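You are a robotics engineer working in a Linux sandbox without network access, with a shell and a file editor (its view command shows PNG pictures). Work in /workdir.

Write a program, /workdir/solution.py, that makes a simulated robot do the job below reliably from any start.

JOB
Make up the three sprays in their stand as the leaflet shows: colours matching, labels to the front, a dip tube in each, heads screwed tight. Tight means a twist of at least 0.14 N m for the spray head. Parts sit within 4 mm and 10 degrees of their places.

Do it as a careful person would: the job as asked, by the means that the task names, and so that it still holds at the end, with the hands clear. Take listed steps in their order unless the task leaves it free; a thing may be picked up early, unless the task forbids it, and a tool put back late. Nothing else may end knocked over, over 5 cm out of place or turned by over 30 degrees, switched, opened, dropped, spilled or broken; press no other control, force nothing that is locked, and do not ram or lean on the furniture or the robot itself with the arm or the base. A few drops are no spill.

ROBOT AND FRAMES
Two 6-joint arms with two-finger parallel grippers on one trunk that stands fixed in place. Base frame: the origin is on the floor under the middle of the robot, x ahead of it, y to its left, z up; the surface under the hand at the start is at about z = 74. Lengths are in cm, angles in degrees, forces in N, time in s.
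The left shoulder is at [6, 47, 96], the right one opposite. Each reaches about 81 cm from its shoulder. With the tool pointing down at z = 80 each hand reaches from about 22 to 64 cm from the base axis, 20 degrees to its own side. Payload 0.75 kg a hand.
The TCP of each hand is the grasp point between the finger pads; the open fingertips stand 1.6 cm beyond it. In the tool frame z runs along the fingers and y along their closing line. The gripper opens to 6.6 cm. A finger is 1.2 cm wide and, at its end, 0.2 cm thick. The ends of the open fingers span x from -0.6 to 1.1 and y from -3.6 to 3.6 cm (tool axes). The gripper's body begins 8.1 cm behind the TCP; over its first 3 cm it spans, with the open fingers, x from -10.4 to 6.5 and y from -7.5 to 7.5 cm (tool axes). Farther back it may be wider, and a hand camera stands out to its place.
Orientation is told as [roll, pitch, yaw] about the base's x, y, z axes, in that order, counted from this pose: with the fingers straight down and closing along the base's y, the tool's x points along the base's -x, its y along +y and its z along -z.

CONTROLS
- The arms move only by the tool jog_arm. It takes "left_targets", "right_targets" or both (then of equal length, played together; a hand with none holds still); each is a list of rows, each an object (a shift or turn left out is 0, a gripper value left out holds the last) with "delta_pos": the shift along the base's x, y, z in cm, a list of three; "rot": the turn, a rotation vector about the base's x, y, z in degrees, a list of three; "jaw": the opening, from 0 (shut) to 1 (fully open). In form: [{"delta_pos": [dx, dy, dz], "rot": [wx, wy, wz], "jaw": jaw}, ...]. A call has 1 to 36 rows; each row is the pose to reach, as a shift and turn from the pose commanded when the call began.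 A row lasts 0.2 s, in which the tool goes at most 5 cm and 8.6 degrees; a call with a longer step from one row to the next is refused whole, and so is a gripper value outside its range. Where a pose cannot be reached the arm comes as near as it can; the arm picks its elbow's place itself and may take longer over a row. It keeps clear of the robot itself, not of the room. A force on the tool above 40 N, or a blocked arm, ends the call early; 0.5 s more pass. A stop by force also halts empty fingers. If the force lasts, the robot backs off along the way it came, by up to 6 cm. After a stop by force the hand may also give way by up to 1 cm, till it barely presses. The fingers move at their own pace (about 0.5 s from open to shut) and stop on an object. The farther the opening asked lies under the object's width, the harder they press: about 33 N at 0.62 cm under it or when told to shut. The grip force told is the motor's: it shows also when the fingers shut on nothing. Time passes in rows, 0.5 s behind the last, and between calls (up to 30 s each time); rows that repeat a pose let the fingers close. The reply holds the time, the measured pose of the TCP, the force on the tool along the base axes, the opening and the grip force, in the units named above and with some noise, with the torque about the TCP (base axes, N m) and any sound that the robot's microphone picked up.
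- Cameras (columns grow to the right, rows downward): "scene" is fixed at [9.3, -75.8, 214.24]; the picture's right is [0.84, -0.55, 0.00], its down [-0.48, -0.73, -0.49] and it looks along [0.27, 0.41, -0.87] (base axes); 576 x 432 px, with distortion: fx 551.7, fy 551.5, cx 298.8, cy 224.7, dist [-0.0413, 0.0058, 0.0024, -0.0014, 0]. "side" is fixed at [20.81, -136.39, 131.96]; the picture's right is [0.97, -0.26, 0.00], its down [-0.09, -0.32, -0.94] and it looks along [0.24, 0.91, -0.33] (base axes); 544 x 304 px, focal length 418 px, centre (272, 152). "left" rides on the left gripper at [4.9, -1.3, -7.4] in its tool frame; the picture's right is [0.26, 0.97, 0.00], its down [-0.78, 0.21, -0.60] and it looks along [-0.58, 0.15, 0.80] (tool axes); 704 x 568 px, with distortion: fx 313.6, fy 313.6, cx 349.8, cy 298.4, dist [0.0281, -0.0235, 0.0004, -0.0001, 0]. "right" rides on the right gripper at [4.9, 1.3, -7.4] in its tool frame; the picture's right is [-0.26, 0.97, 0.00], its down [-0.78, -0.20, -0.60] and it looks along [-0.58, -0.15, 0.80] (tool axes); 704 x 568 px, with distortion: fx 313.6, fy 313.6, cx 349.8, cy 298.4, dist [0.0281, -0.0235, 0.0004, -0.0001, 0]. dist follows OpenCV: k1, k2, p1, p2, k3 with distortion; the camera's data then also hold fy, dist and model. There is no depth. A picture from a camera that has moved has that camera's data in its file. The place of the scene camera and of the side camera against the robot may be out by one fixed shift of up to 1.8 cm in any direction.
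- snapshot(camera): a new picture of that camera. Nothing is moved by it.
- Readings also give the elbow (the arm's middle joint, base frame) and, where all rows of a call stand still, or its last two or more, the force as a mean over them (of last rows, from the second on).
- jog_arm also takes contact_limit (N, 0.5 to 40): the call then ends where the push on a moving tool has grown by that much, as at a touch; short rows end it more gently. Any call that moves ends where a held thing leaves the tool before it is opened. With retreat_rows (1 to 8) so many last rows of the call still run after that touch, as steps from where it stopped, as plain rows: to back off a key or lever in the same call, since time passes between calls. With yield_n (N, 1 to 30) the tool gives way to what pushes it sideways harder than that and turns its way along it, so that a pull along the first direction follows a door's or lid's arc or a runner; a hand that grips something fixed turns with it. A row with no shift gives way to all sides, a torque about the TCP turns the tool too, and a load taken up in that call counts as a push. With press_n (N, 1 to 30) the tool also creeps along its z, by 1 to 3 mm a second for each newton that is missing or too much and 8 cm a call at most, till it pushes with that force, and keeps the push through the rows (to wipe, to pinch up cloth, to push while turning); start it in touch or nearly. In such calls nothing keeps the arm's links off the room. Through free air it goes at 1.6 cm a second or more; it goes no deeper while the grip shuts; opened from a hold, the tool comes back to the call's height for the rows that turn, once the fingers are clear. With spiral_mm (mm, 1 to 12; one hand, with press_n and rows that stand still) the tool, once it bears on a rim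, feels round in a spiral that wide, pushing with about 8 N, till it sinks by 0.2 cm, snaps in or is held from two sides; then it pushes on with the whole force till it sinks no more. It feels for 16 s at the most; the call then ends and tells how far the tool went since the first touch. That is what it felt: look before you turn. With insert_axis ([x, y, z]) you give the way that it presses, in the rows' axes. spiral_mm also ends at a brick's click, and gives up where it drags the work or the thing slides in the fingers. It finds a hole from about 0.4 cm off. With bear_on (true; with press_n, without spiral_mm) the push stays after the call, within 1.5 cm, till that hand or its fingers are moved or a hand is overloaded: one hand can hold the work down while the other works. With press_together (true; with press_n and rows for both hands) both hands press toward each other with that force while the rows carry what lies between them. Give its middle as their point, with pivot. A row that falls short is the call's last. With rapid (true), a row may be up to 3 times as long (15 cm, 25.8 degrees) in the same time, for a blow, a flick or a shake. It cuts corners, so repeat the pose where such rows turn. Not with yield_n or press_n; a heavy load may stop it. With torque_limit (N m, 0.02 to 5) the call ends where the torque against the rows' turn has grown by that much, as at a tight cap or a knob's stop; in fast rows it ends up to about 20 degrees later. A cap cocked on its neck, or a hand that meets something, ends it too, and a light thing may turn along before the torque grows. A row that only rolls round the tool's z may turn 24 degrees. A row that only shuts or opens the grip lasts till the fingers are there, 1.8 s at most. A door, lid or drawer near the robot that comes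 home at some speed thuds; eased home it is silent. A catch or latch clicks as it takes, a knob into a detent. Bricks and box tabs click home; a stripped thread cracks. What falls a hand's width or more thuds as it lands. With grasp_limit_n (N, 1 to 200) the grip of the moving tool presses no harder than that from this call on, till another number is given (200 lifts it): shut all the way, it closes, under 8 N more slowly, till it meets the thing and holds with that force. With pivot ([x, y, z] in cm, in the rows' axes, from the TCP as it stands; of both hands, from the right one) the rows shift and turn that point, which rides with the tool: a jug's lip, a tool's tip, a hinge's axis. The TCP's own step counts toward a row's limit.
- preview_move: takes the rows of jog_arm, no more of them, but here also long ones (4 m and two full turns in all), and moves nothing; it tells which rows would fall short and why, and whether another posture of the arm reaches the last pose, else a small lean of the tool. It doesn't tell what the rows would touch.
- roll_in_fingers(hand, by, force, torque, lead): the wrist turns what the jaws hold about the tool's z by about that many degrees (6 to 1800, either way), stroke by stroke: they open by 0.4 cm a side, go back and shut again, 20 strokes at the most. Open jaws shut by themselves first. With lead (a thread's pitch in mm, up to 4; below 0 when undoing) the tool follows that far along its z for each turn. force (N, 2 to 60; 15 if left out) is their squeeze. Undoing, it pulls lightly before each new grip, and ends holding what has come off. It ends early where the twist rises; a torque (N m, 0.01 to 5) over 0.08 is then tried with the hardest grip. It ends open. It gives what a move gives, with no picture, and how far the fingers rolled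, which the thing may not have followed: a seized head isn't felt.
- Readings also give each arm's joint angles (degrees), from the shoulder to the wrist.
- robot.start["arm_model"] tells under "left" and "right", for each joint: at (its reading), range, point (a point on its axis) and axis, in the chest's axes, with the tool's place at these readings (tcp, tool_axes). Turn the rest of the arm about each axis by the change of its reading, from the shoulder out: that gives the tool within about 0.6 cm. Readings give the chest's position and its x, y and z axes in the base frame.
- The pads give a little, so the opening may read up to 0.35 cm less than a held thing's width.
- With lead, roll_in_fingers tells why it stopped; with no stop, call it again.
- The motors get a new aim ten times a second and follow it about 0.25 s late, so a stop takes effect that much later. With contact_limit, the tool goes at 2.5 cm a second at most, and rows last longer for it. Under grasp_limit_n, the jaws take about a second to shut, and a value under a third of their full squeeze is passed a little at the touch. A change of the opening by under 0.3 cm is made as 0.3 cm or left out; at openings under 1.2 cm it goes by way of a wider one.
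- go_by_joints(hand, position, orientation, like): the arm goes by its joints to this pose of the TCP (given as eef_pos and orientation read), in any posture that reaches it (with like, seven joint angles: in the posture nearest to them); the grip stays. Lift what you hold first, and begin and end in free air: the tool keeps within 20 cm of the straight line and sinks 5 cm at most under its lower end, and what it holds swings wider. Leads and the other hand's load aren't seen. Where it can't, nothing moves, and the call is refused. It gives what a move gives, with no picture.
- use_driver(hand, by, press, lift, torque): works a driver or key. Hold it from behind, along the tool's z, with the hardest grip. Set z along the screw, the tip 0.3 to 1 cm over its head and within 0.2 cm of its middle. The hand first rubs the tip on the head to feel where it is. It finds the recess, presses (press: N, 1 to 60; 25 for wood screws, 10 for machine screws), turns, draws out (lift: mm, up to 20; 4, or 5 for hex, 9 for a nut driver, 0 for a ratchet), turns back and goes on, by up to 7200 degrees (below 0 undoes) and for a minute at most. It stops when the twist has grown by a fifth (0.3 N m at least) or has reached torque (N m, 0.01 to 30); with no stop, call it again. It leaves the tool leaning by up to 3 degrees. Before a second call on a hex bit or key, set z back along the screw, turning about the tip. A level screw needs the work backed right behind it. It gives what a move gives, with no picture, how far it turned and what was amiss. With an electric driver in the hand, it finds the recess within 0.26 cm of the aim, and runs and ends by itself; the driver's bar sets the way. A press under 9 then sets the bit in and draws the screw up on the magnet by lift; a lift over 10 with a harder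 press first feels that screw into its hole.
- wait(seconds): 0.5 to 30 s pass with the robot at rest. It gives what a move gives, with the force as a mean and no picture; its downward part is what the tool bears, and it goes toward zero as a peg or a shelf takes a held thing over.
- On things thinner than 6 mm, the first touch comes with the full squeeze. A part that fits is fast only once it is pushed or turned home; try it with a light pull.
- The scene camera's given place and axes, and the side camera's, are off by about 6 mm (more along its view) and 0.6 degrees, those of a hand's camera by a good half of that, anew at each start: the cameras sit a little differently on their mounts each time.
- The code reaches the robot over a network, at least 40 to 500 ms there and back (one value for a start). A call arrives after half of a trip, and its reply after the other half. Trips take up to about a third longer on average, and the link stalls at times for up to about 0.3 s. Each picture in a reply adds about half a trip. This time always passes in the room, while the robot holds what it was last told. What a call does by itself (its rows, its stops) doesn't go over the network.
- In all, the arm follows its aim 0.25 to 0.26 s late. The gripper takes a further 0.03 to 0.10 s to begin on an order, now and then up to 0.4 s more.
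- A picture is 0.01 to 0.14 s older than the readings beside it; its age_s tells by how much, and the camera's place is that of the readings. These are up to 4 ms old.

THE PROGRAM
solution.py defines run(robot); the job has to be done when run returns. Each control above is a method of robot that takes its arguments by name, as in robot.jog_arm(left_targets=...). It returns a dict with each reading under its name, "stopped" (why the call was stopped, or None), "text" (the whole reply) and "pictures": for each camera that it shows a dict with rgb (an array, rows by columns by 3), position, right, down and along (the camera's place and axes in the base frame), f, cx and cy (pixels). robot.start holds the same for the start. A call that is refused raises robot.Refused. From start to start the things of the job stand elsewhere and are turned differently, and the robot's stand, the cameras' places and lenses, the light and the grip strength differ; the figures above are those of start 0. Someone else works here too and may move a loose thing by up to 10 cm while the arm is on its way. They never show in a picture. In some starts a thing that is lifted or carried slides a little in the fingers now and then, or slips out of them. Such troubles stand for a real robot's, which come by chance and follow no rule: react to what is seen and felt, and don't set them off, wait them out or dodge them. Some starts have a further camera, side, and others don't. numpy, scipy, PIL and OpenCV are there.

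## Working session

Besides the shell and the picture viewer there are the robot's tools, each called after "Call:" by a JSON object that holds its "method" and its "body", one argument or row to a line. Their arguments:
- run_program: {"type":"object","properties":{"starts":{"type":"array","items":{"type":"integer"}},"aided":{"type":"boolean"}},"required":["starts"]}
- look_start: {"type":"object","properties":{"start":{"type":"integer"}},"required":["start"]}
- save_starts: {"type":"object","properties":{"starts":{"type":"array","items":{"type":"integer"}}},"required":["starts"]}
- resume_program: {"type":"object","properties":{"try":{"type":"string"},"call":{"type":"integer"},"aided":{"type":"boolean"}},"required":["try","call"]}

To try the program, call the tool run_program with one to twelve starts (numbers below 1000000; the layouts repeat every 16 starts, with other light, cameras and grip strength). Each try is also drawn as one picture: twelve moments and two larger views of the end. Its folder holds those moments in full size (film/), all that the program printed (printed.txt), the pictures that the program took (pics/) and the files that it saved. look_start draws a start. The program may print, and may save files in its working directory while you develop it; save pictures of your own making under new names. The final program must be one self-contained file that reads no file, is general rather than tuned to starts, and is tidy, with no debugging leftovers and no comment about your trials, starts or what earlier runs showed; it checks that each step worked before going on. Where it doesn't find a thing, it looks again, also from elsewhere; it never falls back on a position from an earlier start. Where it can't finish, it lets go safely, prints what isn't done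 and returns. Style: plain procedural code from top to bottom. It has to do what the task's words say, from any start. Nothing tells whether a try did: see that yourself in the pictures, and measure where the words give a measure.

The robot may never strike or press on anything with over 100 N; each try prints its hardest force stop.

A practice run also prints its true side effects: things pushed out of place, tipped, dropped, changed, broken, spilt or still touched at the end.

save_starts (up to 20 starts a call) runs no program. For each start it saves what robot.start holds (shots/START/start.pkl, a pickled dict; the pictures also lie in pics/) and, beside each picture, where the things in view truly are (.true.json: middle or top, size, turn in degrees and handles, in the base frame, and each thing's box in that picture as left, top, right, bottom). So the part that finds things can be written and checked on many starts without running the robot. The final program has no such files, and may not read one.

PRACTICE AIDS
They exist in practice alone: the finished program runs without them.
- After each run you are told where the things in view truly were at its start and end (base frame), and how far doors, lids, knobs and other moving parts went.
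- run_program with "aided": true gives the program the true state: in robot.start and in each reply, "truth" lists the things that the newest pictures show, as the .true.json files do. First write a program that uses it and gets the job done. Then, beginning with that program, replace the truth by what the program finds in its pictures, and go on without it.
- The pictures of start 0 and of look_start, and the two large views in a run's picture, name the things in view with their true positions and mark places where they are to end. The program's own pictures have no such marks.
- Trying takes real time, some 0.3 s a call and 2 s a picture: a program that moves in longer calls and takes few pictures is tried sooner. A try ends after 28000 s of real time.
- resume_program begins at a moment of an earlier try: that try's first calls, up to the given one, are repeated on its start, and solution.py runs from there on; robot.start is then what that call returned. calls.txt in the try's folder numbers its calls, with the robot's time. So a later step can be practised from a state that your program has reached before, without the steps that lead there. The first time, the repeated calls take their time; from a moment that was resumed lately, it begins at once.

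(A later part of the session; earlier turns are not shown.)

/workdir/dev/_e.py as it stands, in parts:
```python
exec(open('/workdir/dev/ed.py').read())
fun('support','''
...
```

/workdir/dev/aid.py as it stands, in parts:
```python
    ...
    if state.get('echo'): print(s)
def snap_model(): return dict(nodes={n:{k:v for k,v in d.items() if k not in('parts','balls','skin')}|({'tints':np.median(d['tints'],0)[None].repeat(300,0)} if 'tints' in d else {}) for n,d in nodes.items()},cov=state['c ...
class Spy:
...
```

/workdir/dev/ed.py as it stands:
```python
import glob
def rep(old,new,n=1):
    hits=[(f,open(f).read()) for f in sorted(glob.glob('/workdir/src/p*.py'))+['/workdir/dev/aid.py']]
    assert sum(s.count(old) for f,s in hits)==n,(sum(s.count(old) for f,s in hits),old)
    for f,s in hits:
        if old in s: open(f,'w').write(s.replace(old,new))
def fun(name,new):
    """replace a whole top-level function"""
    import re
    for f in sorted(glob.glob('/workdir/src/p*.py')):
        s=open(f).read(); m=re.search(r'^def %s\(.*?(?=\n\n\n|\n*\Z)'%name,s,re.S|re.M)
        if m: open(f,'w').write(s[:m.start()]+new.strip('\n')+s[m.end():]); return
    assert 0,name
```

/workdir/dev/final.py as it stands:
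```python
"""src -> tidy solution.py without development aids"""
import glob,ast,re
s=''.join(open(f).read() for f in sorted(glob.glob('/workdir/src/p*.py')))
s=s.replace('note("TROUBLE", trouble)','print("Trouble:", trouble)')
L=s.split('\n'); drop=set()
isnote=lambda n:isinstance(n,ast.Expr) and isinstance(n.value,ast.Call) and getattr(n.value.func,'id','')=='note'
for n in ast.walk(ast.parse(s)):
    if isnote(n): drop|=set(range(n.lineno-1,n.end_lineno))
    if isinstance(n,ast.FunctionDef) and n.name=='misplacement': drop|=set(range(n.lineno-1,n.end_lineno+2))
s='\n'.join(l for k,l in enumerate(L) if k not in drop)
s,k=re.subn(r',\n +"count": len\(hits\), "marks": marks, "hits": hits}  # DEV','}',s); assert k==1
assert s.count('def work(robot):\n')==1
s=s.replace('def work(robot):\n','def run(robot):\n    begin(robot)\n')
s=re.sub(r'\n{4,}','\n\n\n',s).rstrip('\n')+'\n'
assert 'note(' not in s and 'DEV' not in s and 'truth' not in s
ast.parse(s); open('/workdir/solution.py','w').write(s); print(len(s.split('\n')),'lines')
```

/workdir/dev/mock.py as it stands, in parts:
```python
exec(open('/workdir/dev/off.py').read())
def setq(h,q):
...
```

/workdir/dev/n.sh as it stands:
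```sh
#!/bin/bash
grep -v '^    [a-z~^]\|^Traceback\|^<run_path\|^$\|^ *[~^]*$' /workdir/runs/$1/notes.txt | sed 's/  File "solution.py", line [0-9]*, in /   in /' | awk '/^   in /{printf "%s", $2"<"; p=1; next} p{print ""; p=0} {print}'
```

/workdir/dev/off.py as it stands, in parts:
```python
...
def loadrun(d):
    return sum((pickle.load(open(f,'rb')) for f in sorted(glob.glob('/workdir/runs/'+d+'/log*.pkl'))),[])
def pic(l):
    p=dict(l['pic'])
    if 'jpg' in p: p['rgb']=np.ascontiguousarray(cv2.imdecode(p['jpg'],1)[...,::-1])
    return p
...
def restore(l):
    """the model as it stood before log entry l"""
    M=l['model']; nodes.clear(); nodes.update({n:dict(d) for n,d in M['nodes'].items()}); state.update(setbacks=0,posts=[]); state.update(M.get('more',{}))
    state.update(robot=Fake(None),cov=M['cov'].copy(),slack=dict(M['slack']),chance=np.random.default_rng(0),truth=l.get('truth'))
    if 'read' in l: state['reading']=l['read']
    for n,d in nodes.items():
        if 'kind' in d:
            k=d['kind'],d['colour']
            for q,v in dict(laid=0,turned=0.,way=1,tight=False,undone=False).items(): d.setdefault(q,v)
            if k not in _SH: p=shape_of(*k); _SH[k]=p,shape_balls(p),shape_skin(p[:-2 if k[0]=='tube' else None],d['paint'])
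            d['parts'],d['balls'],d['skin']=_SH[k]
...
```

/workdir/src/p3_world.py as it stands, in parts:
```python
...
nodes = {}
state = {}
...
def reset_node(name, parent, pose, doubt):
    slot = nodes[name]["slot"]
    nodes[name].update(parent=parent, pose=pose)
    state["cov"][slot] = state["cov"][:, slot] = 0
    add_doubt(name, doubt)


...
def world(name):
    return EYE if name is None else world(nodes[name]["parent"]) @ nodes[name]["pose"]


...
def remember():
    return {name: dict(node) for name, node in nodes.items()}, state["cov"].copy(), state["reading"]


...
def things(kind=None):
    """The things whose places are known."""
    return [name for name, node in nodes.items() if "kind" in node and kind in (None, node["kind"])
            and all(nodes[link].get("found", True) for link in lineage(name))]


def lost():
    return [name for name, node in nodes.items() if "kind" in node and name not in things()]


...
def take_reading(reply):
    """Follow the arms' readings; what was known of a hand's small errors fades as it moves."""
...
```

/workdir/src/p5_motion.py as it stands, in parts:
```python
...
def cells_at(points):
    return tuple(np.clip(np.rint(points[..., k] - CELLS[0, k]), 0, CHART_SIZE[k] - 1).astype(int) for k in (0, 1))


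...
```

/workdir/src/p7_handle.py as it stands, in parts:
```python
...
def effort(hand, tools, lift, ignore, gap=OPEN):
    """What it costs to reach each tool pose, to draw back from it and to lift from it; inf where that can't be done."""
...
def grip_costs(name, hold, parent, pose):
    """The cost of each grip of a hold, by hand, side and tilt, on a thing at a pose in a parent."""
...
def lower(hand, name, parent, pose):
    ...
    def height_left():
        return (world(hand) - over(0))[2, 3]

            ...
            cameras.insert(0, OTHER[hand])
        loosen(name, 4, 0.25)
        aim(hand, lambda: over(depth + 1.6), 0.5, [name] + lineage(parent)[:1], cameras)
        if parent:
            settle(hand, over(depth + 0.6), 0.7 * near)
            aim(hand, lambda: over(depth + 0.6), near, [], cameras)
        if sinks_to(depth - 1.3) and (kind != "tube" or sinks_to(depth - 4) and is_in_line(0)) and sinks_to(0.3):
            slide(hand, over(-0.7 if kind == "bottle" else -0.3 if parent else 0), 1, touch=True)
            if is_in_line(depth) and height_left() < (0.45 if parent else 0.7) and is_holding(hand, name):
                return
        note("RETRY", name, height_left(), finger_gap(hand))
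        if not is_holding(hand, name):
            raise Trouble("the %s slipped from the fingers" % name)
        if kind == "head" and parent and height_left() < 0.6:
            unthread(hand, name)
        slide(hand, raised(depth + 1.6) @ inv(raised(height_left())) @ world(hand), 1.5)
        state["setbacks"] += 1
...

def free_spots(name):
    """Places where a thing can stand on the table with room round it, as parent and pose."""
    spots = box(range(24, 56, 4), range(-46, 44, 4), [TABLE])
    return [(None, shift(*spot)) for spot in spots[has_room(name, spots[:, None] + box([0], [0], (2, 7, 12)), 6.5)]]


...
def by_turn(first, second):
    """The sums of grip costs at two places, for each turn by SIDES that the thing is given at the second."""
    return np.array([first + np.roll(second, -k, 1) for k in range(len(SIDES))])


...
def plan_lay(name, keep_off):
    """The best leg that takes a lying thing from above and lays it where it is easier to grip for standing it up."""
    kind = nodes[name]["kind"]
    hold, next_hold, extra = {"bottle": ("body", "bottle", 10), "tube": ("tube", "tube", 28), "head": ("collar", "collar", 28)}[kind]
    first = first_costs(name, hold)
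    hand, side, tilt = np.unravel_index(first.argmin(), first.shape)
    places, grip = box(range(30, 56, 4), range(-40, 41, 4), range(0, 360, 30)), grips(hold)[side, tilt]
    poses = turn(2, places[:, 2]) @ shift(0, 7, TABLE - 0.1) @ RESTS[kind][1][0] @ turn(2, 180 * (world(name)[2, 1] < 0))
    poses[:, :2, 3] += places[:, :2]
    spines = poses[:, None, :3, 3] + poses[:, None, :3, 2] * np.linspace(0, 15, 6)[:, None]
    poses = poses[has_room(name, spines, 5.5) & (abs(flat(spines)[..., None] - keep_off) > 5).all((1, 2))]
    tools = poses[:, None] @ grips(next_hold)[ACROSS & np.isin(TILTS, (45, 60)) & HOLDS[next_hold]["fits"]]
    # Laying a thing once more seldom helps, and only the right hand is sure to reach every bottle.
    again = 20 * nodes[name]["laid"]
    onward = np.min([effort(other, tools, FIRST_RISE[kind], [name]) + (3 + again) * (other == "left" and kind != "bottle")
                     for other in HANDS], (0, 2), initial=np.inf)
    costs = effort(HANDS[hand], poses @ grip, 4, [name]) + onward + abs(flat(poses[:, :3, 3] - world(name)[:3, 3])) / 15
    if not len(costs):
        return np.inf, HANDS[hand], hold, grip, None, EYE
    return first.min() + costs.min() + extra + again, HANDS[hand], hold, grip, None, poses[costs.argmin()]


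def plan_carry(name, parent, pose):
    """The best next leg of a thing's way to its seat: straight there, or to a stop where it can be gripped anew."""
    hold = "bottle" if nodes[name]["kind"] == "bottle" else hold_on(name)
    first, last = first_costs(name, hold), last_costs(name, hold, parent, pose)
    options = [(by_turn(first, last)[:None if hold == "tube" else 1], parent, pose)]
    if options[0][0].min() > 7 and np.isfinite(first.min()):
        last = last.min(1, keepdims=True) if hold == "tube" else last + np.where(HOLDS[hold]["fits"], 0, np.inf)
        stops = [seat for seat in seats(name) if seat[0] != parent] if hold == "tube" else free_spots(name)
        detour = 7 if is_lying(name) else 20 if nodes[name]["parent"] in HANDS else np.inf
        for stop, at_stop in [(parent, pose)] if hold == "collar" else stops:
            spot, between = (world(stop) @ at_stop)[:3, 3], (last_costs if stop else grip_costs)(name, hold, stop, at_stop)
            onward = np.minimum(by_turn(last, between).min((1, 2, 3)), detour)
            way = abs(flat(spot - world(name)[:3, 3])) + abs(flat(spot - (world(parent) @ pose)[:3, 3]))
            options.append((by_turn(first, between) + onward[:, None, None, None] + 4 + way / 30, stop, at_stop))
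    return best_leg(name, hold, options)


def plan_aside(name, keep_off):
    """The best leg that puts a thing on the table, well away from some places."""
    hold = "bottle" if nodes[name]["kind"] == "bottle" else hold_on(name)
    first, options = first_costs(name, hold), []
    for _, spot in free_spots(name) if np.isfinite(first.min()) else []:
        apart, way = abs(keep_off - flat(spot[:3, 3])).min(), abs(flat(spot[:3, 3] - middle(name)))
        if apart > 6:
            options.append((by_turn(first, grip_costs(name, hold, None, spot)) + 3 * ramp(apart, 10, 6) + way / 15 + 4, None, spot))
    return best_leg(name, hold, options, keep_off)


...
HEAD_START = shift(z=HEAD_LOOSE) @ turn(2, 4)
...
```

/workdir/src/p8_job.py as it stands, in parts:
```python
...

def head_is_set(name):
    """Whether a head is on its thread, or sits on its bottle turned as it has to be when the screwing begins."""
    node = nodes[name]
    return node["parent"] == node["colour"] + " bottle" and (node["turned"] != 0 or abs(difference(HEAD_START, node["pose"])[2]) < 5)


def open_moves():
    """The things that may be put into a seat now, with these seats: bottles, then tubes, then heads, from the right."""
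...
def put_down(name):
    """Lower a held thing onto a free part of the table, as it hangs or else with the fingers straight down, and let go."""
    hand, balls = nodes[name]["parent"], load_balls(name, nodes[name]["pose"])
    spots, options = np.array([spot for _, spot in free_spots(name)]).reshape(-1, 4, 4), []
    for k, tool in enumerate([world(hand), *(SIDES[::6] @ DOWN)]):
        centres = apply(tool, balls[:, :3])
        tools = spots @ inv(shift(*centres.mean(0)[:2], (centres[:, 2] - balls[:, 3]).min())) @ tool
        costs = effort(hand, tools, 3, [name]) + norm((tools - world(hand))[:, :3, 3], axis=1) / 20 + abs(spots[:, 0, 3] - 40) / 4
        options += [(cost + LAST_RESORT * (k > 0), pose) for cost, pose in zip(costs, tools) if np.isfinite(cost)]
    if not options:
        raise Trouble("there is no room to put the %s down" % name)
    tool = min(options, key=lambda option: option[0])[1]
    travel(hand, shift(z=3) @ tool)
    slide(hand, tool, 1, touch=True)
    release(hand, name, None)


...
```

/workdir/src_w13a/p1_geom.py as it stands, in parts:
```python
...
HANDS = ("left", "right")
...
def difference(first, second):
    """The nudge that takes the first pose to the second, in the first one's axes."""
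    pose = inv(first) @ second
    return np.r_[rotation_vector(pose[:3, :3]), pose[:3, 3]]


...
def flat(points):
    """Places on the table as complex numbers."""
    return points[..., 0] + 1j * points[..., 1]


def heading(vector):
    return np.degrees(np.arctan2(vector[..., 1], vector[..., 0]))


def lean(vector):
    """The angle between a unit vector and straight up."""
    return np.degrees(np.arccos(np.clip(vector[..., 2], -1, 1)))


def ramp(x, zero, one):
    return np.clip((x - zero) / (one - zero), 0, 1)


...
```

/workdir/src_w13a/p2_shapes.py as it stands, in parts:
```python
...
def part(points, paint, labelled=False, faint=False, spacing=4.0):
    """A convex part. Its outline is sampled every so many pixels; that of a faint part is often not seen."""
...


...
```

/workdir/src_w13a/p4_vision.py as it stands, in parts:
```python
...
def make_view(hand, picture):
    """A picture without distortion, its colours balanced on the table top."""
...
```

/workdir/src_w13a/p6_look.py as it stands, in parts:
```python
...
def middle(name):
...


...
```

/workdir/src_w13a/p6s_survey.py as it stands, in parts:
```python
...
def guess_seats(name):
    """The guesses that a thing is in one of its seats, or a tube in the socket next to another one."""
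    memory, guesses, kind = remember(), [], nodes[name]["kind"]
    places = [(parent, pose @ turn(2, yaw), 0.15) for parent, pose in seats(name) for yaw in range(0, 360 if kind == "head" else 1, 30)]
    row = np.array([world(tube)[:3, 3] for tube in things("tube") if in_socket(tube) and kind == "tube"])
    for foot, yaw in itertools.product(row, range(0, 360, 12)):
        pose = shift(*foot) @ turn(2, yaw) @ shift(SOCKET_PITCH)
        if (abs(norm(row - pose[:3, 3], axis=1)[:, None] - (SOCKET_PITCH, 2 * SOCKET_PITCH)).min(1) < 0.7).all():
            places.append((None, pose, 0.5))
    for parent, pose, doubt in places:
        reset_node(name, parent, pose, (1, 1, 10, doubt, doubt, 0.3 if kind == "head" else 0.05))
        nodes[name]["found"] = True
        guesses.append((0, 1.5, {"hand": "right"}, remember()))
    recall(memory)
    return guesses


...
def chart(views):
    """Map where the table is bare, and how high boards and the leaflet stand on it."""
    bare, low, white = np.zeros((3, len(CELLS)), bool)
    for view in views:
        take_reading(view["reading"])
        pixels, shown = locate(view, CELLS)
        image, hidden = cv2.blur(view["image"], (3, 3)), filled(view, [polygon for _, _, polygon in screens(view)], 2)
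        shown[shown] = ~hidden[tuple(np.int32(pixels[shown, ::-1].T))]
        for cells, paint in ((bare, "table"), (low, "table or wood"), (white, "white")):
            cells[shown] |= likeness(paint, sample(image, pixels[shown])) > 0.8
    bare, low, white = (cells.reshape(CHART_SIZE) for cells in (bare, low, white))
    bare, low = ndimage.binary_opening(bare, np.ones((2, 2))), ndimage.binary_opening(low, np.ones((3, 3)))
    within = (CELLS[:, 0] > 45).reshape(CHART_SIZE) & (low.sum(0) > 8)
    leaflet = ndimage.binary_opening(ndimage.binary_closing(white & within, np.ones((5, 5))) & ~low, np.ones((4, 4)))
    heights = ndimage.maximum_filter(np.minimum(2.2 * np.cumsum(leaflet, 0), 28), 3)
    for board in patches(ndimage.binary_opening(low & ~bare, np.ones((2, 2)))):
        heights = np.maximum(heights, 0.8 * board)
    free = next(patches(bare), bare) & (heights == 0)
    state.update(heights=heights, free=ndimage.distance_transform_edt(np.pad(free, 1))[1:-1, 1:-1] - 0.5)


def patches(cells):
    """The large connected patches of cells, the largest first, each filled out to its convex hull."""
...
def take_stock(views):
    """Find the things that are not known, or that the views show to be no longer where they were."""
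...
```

```bash
cd /workdir && cat > /tmp/e.py <<'E'
exec(open('/workdir/dev/ed.py').read())
rep('''    """Map where the table is bare, and how high boards and the leaflet stand on it."""''','''    """Map how high boards and the leaflet stand, and how far each cell lies inside the table's edge and inside its bare part."""''')
rep('''    free = next(patches(bare), bare) & (heights == 0)
    state.update(heights=heights, free=ndimage.distance_transform_edt(np.pad(free, 1))[1:-1, 1:-1] - 0.5)
''','''    top = next(patches(bare), bare)
    inland, free = (ndimage.distance_transform_edt(np.pad(cells, 1))[1:-1, 1:-1] - 0.5 for cells in (top, top & (heights == 0)))
    state.update(heights=heights, inland=inland, free=free)
''')
rep('''def free_spots(name):''','''def brink(points):
    """The cost of setting a thing down so near the table's edge that it could fall off."""
    return 6 * ramp(state["inland"][cells_at(points)], 16, 6)


def free_spots(name):''')
rep('+ 4 + way / 30, stop, at_stop))','+ 4 + way / 30 + brink(spot) * (not stop), stop, at_stop))')
rep('''            options.append((by_turn(first, grip_costs(name, hold, None, spot)) + 3 * ramp(apart, 10, 6) + way / 15 + 4, None, spot))
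''','''            extra = 4 + 3 * ramp(apart, 10, 6) + way / 15 + brink(spot[:3, 3])
            options.append((by_turn(first, grip_costs(name, hold, None, spot)) + extra, None, spot))
''')
rep('''    costs = effort(HANDS[hand], poses @ grip, 4, [name]) + onward + abs(flat(poses[:, :3, 3] - world(name)[:3, 3])) / 15
''','''    middles = poses[:, :3, 3] + 7 * poses[:, :3, 2]
    costs = effort(HANDS[hand], poses @ grip, 4, [name]) + onward + abs(flat(middles - middle(name))) / 15 + brink(middles) / 2
''')
rep('/ 20 + abs(spots[:, 0, 3] - 40) / 4','/ 20 + brink(spots[:, :3, 3])')
rep('''height_left() < (0.45 if parent else 0.7) and''','''height_left() < (0.7 if not parent else 0.28 if kind == "head" else 0.45) and''')
rep('''    """The guesses that a thing is in one of its seats, or a tube in the socket next to another one."""''','''    """The guesses that a thing is in one of its seats, a head perhaps cocked, or a tube in the socket next to another one."""''')
rep('''    for parent, pose, doubt in places:
        reset_node(name, parent, pose, (1, 1, 10, doubt, doubt, 0.3 if kind == "head" else 0.05))
        nodes[name]["found"] = True
        guesses.append((0, 1.5, {"hand": "right"}, remember()))
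''','''    for (parent, pose, doubt), tilt in itertools.product(places, (1, 12) if kind == "head" else [1]):
        reset_node(name, parent, pose, (tilt, tilt, 10, doubt, doubt, 0.3 if kind == "head" else 0.05))
        nodes[name]["found"] = True
        guesses.append((0, 1 if tilt > 10 else 1.5, {"hand": "right"}, remember()))
''')
fun('head_is_set','''def head_is_set(name):
    """Whether a head is on its thread, or sits squarely on its bottle, turned as it has to be when the screwing begins."""
    node = nodes[name]
    on_bottle = node["parent"] == node["colour"] + " bottle" and lean(node["pose"][:3, 2]) < 8
    return on_bottle and (node["turned"] != 0 or abs(difference(HEAD_START, node["pose"])[2]) < 5)
''')
E
python3 /tmp/e.py; sed -i "s/for k in('heights','free','setbacks')/for k in('heights','free','inland','setbacks')/" dev/aid.py
python3 - <<'E'
s=open('/workdir/dev/off.py').read()
s=s.replace("    if 'read' in l: state['reading']","    if 'free' in M.get('more',{}) and 'inland' not in M['more']: state['inland']=ndimage.distance_transform_edt(np.pad(next(patches(state['free']>0)),1))[1:-1,1:-1]-.5\n    if 'read' in l: state['reading']")
open('/workdir/dev/off.py','w').write(s)
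E
cat dev/rp.py | head -50; (python3 dev/mock.py 0 1 2 3 4 5 6 7 > /tmp/o0.txt 2>&1 & python3 dev/mock.py 8 9 10 11 12 13 14 15 > /tmp/o1.txt 2>&1; wait); paste <(cat /tmp/n0.txt /tmp/n1.txt | grep -E 'TROUBLE|==|None|Error' | cut -c1-80 | awk '{printf "%-82s\n",$0}') <(cat /tmp/o0.txt /tmp/o1.txt | grep -E 'TROUBLE|==|None|Error'| cut -c1-90)
```

```text
"""replay of the aiming at seats: python3 dev/rp.py out run..."""
exec(open('/workdir/dev/off.py').read())
if os.environ.get('X'): exec(os.environ['X'])
def cerr(n,truth):
    T=[t for t in truth or [] if KIND.get(t['name'])==nodes[n]['kind']]
    mid={'stand':(0,0,2.1),'bottle':(0,0,7.1),'tube':(0,0,7.2),'head':(-.83,0,3.5)}[nodes[n]['kind']]; c=apply(world(n),mid)
    e=min([np.r_[c-t['centre'],wrap(2*(heading(world(n)[:3,0])-t['yaw']))/2e3] for t in T],key=norm,default=np.full(3,9.)); return e if norm(e)<4.5 else None
def sequences(L):
    for i,l in enumerate(L):
        if l['tag'].startswith('pick'):
            j=i+1
            if not L[j]['tag'].startswith('lower'): continue
            while L[j+1]['tag'].startswith('aim<lower'):
                a,b=L[j]['read'],L[j+1]['read']; h=l['cam']
                if j>i+4 and b[h+'_eef_pos'][2]>a[h+'_eef_pos'][2]+0.5: break
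                j+=1
            if j>i+1: yield i,j
def replay(L,i,j,verbose=False):
    restore(L[i]); h=L[i]['cam']; n=held(h); first=True; e=ep=None
    for k in range(i,j+1):
        l=L[k]; take_reading(l['read'])
        if l['tag'].startswith('aim') and L[k-1]['cam']==h:
            if first: loosen(n,4,0.25); first=False
            add_doubt(n,(0.3,0.3,0.3,0.04,0.04,0.04))
        v=make_view(l['cam'],pic(l))
        par=min([m for m in things() if m!=n and nodes[m]['kind']==('stand' if nodes[n]['kind']=='bottle' else 'bottle')],key=lambda m:abs(flat(middle(m)-middle(n))))
        F={m:follow_up(v,m) for kind in KINDS for m in things(kind) if m in(n,par,'stand')}
        a,b=cerr(n,l['truth']),cerr(par,l['truth'])
        e=a if a is not None else e; ep=b if b is not None else ep
        if verbose: print(k,l['cam'],{m:(f['count'],round(float(f['share']),2),round(f['surprise'],1),round(float(f.get('weakest',1)),2)) for m,f in F.items() if f},a,b)
        if verbose is not True and verbose: verbose(k,v,F)
    return n,nodes[n]['hold'],(e-ep if e is not None and ep is not None else np.full(4,np.nan)),abs(flat(middle(par)-middle(n)))
if sys.argv[0].endswith('rp.py'):
    R=[]
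    for r in sys.argv[2:]:
        L=loadrun(r)
        for i,j in sequences(L): R.append((r,i,j,*replay(L,i,j),len({l['cam'] for l in L[i:j+1]})))
    pickle.dump(R,open(sys.argv[1],'wb'))
== layout 0 stand [ 45.27 -13.24] -89 over 16.7                                   	== layout 0 stand [ 45.27 -13.24] -89 over 16.7
  t51 carry pink bottle left bottle to None [ 28. -14.] cost 7.8 tilt -30         	  t51 carry pink bottle left bottle to None [48. -2.] cost 9.4 tilt -30
  t125 carry green bottle left bottle to None [ 28. -14.] cost 7.9 tilt -30       	  t125 carry green bottle left bottle to None [48. -2.] cost 9.5 tilt -30
== layout 1 stand [51.2  -7.48] -96 over 33.2                                     	== layout 1 stand [51.2  -7.48] -96 over 33.2
  t77 carry pink bottle left bottle to None [44. -2.] cost 8.2 tilt -22           	  t77 carry pink bottle left bottle to None [44. -2.] cost 8.2 tilt -22
== layout 2 stand [ 41.96 -18.3 ] -87 over 8.7                                    	== layout 2 stand [ 41.96 -18.3 ] -87 over 8.7
  t69 carry pink bottle right bottle to None [ 44. -10.] cost 7.6 tilt -30        	  t69 carry pink bottle right bottle to None [ 44. -10.] cost 7.6 tilt -30
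  t139 carry green bottle left bottle to None [44. -6.] cost 7.7 tilt -30         	  t139 carry green bottle left bottle to None [44. -6.] cost 7.7 tilt -30
== layout 3 stand [50.47 -2.94] -87 over 33.2                                     	== layout 3 stand [50.47 -2.94] -87 over 33.2
  t61 carry pink bottle left bottle to None [44. -2.] cost 7.9 tilt -22           	  t61 carry pink bottle left bottle to None [44. -2.] cost 7.9 tilt -22
  t135 carry green bottle left body to None [30. 35.] cost 23.3 tilt 90           	  t135 carry green bottle left body to None [30.5  33.94] cost 24.8 tilt 90
  t170 carry green bottle left bottle to None [ 44. -10.] cost 10.7 tilt 45       	  t170 carry green bottle left bottle to None [ 44. -10.] cost 10.7 tilt 45
== layout 4 stand [54.12  9.29] 11 over 58.6                                      	== layout 4 stand [54.12  9.29] 11 over 58.6
  t133 carry blue bottle left bottle to None [48. -2.] cost 9.3 tilt -30          	  t133 carry blue bottle left bottle to None [48. -2.] cost 9.3 tilt -30
== layout 5 stand [48.45 -3.87] -82 over 26.4                                     	== layout 5 stand [48.45 -3.87] -82 over 26.4
  t62 carry pink bottle left bottle to None [44. -2.] cost 7.7 tilt -22           	  t62 carry pink bottle left bottle to None [44. -2.] cost 7.7 tilt -22
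  t134 carry green bottle left bottle to None [44. -2.] cost 7.8 tilt -22         	  t134 carry green bottle left bottle to None [44. -2.] cost 7.8 tilt -22
  t207 carry blue bottle left body to None [57.5  33.94] cost 23.5 tilt 90        	  t207 carry blue bottle left body to None [57.5  33.94] cost 23.9 tilt 90
  t245 carry blue bottle left bottle to None [28. 10.] cost 10.6 tilt 45          	  t245 carry blue bottle left bottle to None [44.  6.] cost 10.7 tilt 45
== layout 6 stand [44.28 -7.94] -93 over 18.2                                     	== layout 6 stand [44.28 -7.94] -93 over 18.2
  t98 carry blue bottle right bottle to None [ 40. -22.] cost 15.9 tilt 60        	  t98 carry blue bottle right bottle to None [ 40. -22.] cost 15.9 tilt 60
== layout 7 stand [ 40.51 -12.54] -89 over 8.8                                    	== layout 7 stand [ 40.51 -12.54] -89 over 8.8
  t56 carry pink bottle left bottle to None [40. -2.] cost 6.2 tilt 15            	  t56 carry pink bottle left bottle to None [40. -2.] cost 6.2 tilt 15
  t129 carry green bottle left bottle to None [40. -2.] cost 6.2 tilt 15          	  t129 carry green bottle left bottle to None [40. -2.] cost 6.2 tilt 15
== layout 8 stand [50.95 -4.75] -83 over 29.7                                     	== layout 8 stand [50.95 -4.75] -83 over 29.7
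  t88 carry pink bottle left bottle to None [40.  6.] cost 8.2 tilt 0             	  t88 carry pink bottle left bottle to None [40.  6.] cost 8.5 tilt 0
  t163 carry green bottle left bottle to None [40.  6.] cost 8.0 tilt 0           	  t163 carry green bottle left bottle to None [40.  6.] cost 8.3 tilt 0
== layout 9 stand [ 42.94 -25.16] 151 over 16.0                                   	== layout 9 stand [ 42.94 -25.16] 151 over 16.0
  t84 carry pink bottle right body to None [ 60.06 -15.5 ] cost 21.6 tilt 75      	  t84 carry pink bottle right body to None [ 60.06 -15.5 ] cost 21.5 tilt 75
  t141 carry green bottle left bottle to None [ 28. -18.] cost 10.7 tilt 45       	  t141 carry green bottle left bottle to None [ 28. -18.] cost 16.4 tilt 45
  t217 carry pink bottle right body to None [ 57.5  -25.94] cost 40.4 tilt 75     	  t217 carry pink bottle right body to None [ 57.5  -25.94] cost 41.0 tilt 75
  t251 carry pink bottle right bottle to None [ 52. -34.] cost 13.8 tilt 60       	  t251 carry pink bottle right bottle to None [ 52. -34.] cost 13.8 tilt 60
== layout 10 stand [50.06 -0.87] -85 over 36.7                                    	== layout 10 stand [50.06 -0.87] -85 over 36.7
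  t47 carry blue bottle left body to None [30. 35.] cost 20.1 tilt 75             	  t47 carry blue bottle left body to None [30. 35.] cost 22.2 tilt 75
  t131 carry pink bottle left bottle to None [36. 10.] cost 9.4 tilt 0            	  t131 carry pink bottle left bottle to None [48.  2.] cost 10.8 tilt -22
  t203 carry green bottle left bottle to None [36. 10.] cost 9.3 tilt 0           	  t243 carry blue bottle left bottle to None [40. 10.] cost 10.4 tilt 45
  t274 carry blue bottle left bottle to None [32. 14.] cost 10.3 tilt 45          	== layout 11 stand [46.56 -5.82] 38 over 41.3
== layout 11 stand [46.56 -5.82] 38 over 41.3                                     	  t75 carry blue bottle left bottle to None [44. -2.] cost 7.6 tilt -22
  t75 carry blue bottle left bottle to None [44. -2.] cost 7.6 tilt -22           	== layout 12 stand [47.6 -7. ] -94 over 24.6
== layout 12 stand [47.6 -7. ] -94 over 24.6                                      	  t83 carry pink bottle left bottle to None [40. -6.] cost 7.0 tilt 22
  t83 carry pink bottle left bottle to None [40. -6.] cost 7.0 tilt 22            	== layout 13 stand [42.34 -6.53] -95 over 14.2
== layout 13 stand [42.34 -6.53] -95 over 14.2                                    	  t56 carry pink bottle left bottle to None [40. -6.] cost 7.0 tilt -22
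  t56 carry pink bottle left bottle to None [40. -6.] cost 7.0 tilt -22           	== layout 14 stand [46.16 -2.01] 14 over 45.1
== layout 14 stand [46.16 -2.01] 14 over 45.1                                     	  t75 carry pink bottle left bottle to None [40.  6.] cost 8.3 tilt 0
  t75 carry pink bottle left bottle to None [ 28. -14.] cost 8.2 tilt -30         	== layout 15 stand [41.88 -7.75] -97 over 14.8
== layout 15 stand [41.88 -7.75] -97 over 14.8                                    	  t70 carry pink bottle left bottle to None [40. -2.] cost 6.5 tilt -15
  t70 carry pink bottle left bottle to None [40. -2.] cost 6.5 tilt -15           	
```

```bash
cd /workdir && cat > /tmp/r3.py <<'E'
import sys
A=sys.argv[1:]
exec(open('/workdir/dev/off.py').read())
L=loadrun(A[0]); i=int(A[1]); restore(L[i]); V=[]
while L[i]['tag'].startswith('survey') and len(V)<8:
    take_reading(L[i]['read']); V.append(make_view(L[i]['cam'],pic(L[i]))); i+=1
t0=time.time(); take_stock(V); print('cpu',time.time()-t0,len(V),lost())
for n in things(): print(n,nodes[n]['parent'],np.round(middle(n),1),'lean %.0f yaw %.0f'%(lean(world(n)[:3,2]),heading(world(n)[:3,0])), head_is_set(n) if 'head' in n else '')
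print([ (t['centre'],t['yaw']) for t in L[i-1]['truth'] if A[2] in t['name']])
if not lost():
    m=open_moves()[0]; print(m[0],plan_carry(*m)[:3])
E
python3 /tmp/r3.py 028_start185 223 head;  dev/n.sh 028_start190 | cut -c1-200 | awk '/STAGED green head/{p=1} p' | head -50
```

```text
cpu 6.2268452644348145 8 []
stand None [ 39.7 -14.6  75.5] lean 0 yaw 119 
blue bottle stand [ 45.1 -24.1  81.3] lean 0 yaw 118 
blue head blue bottle [ 45.9 -24.9  92. ] lean 19 yaw 47 False
dip tube 1 green bottle [ 39.7 -14.3  87.7] lean 0 yaw 120 
green bottle stand [ 39.7 -14.3  81.2] lean 0 yaw 120 
green head None [ 32.6 -44.1  79.8] lean 0 yaw 21 False
dip tube 2 pink bottle [34.2 -4.6 87.6] lean 0 yaw -14 
pink bottle stand [34.2 -4.5 81.2] lean 0 yaw 120 
pink head None [ 37.1 -50.5  79.9] lean 0 yaw 21 False
dip tube 3 blue bottle [ 45.1 -24.2  87.7] lean 0 yaw 117 
[([45.6, -25.3, 91.9], 47.0), ([32.2, -44.3, 79.7], 21.0), ([36.8, -50.7, 79.7], 21.0)]
blue head (np.float64(0.4747941930450356), 'right', 'head')
c705 t961 TROUBLE STAGED green head at [ 31.62 -15.87]
work<next_step<carry<place<
    STAGED.append(name); stage(hand,name)
stage<
c732 t995 placed green head surveyed [ 32.07 -16.95  75.57] lean 97
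        true [31.1, -17.0, 75.6] y-17.0 t98 z[73.4, 77.9] | est-true [ 0.3   0.41 -0.02] y-0.8 t97.2
c732 t995 carry green head right collar to green bottle [0. 0.] cost 35.9 tilt -60
   #187 c735 r aim<grasp<pick: s(295 0.69 1.1) gh(155 0.86 1.2)
   #188 c740 r aim<grasp<pick: s(289 0.68 1.3) gh(179 0.86 1.6)
   #189 c745 r aim<grasp<pick: s(250 0.73 0.7) gh(186 0.84 1.3)
   #190 c750 r aim<grasp<pick: s(271 0.76 0.6) gh(179 0.82 2.6)
   #191 c755 r aim<grasp<pick: s(265 0.70 2.2) gh(177 0.79 2.6)
c756 t1025 TROUBLE the way is out of the right arm's reach
work<next_step<carry<pick<slide<follow<
   #192 c759 r get_clear: s(251 0.75 0.7) gh(156 0.78 3.5)
   #198 c776 l check_hold: s(76 0.99 0.6) bb(39 0.95 1.1) gb(13 0.98 0.1) gh(36 0.90 0.6) dt1(38 0.97 0.6)
c776 t1049 carry green head right collar to green bottle [0. 0.] cost 29.0 tilt -60
   #199 c780 r lower<place<place: gb(99 0.00 0.0) pb(70 1.00 1.0) gh(157 0.51 1.3) ph(42 0.84 0.6) dt3(40 0.05 0.2)
   #200 c783 l aim<lower<place<place: s(119 0.97 1.0) bb(19 0.88 0.2) gb(61 0.19 0.5) pb(18 0.90 0.5) bh(17 0.98 0.3) gh(91 0.97 0.8) ph(71 0.97 1.5) dt1(32 0.98 1.3)
   #201 c785 r aim<lower<place<place: gb(102 0.00 0.0) pb(69 1.00 0.5) gh(152 0.53 1.1) ph(40 0.85 0.1) dt3(40 0.05 0.2)
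c785 t1069 TROUBLE the green bottle is not where it was
next_step<carry<place<place<lower<aim<
   #202 c788 r get_clear: gb(101 0.00 0.0) pb(68 1.00 0.4) gh(153 0.54 0.7) ph(40 0.85 0.1) dt3(40 0.05 0.2)
   #208 c805 l check_hold: s(113 0.97 0.8) gb(54 0.03 0.1) pb(20 1.00 0.4) gh(91 0.96 0.6) ph(55 0.96 1.0)
c805 t1096 carry green head right collar to green bottle [0. 0.] cost 41.8 tilt -60
   #209 c809 r lower<place<place: gb(90 0.95 3.5) pb(36 0.97 1.2) gh(153 0.52 1.2) ph(35 0.62 0.4) dt3(62 0.47 0.9)
   #210 c812 l aim<lower<place<place: s(93 0.80 0.6) bb(79 0.96 0.5) gb(61 0.76 1.0) pb(24 0.94 0.5) bh(26 1.00 0.5) gh(62 0.91 0.4) ph(49 0.86 0.3) dt1(28 1.00 0.5) dt3(14 0.83 0.7)
   #211 c814 r aim<lower<place<place: gb(88 0.94 0.4) pb(35 0.92 0.5) gh(153 0.54 0.8) ph(37 0.81 0.4) dt3(60 0.52 0.3)
   #212 c817 l aim<lower<place<place: s(93 0.82 0.3) bb(79 0.97 0.2) gb(63 0.76 0.3) pb(24 0.93 0.3) bh(20 1.00 0.2) gh(57 0.94 0.6) ph(49 0.85 0.3) dt1(28 1.00 0.2) dt3(16 0.81 0.6)
   #213 c819 r aim<lower<place<place: gb(81 0.94 0.5) pb(35 0.99 0.4) gh(153 0.57 1.0) ph(37 0.81 0.2) dt3(65 0.62 0.4)
   #214 c824 l aim<lower<place<place: s(93 0.80 0.2) bb(79 0.99 0.2) gb(60 0.77 0.2) pb(24 0.96 0.2) bh(19 1.00 0.2) gh(57 0.90 0.4) ph(49 0.86 0.2) dt1(28 1.00 0.1)
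   #215 c826 r aim<lower<place<place: s(28 0.46 0.9) gb(100 0.94 0.4) pb(37 0.95 0.2) gh(154 0.55 0.4) ph(30 0.88 0.4) dt3(36 0.40 0.4)
   #216 c830 l is_in_line<lower<place<place: s(92 0.79 0.3) bb(79 0.97 0.1) gb(52 0.75 0.4) pb(25 0.95 0.1) bh(17 1.00 0.1) gh(57 0.92 0.5) ph(49 0.87 0.2) dt1(28 1.00 0.1)
   #217 c832 r is_in_line<lower<place<place: s(54 0.70 0.5) gb(93 0.94 1.3) pb(40 0.97 1.0) gh(128 0.47 0.7) ph(18 0.83 0.5)
c832 t1127 lowered green head [-0.4  -0.17  0.11 -0.03 -0.07  0.05] True
        true [35.5, -7.2, 92.1] y108.0 t0 z[88.6, 95.6] | est-true [0.32 0.27 0.03] y1.5 t0.2
   #218 c837 r place<place: s(47 0.74 1.2) gb(65 0.99 0.3) pb(29 0.86 0.3) gh(128 0.90 0.5) ph(24 0.89 0.1)
c837 t1133 placed green head [ 0.06  0.05  0.96  0.05  0.01 -0.  ]
        true [35.5, -7.3, 92.1] y110.0 t0 z[88.6, 95.6] | est-true [ 0.25  0.44 -0.02] y0.4 t0.4
c837 t1133 carry green head right head to green bottle [0. 0.] cost 0.1 tilt 0
   #219 c841 r aim<grasp<pick: s(112 0.94 0.7) bb(15 0.93 0.3) gh(116 0.98 0.9) ph(87 0.91 0.8)
   #220 c845 r aim<grasp<pick: s(134 0.96 0.6) bb(20 0.95 0.4) gh(165 0.91 1.4) ph(99 0.82 0.8)
   #221 c850 l is_lifted<unthread<pick: s(186 0.33 0.8) bb(68 0.97 0.5) gb(76 0.79 0.2) pb(29 1.00 0.1) bh(16 0.75 0.2) gh(66 0.98 0.9) ph(28 0.75 0.3)
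   #222 c853 r pick: s(63 1.00 0.4) gh(157 0.92 1.9) ph(14 0.78 0.2) dt1(12 1.00 0.2)
   #223 c857 r lower<place<place: s(74 0.97 1.1) gb(12 1.00 0.3) gh(155 0.92 0.4) ph(70 0.87 1.3)
   #224 c860 l aim<lower<place<place: s(80 0.81 1.2) bb(71 0.73 0.7) gb(76 1.00 0.3) pb(57 0.62 0.1) gh(81 0.99 0.1) ph(81 0.98 0.4) dt3(17 1.00 0.4)
   #225 c862 r aim<lower<place<place: s(76 0.96 0.2) gb(11 1.00 0.2) gh(155 0.92 0.3) ph(69 0.89 0.6)
   #226 c867 l aim<lower<place<place: s(82 0.78 0.2) bb(70 0.73 0.4) gb(73 1.00 0.3) pb(57 0.67 0.1) gh(72 0.97 0.2) ph(80 0.99 0.2) dt1(12 0.96 0.1)
   #227 c869 r aim<lower<place<place: s(75 0.96 0.2) gh(155 0.92 0.2) ph(88 0.81 0.4)
   #228 c874 l aim<lower<place<place: s(82 0.78 0.3) bb(70 0.74 0.3) gb(75 1.00 0.2) pb(57 0.60 0.1) gh(72 0.95 0.5) ph(79 0.99 0.1) dt1(12 1.00 0.1)
```

```bash
cd /workdir && python3 dev/final.py && wc -l solution.py && python3 -c "import ast;ast.parse(open('solution.py').read());import solution" && grep -n -i "note(\|DEV\|truth\|open(\|pickle\|imwrite\|trial\|start [0-9]" solution.py; cp -r src src_w14a; cp solution.py final_b.py; diff final_a.py final_b.py | wc -l
```

```text
2065 lines
2064 solution.py
741:    def is_open(first, second):
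745:    if is_open(*ends):
764:            if len(path) > 1 and not is_open(points[path[-2]], points[path[-1]]):
186
```

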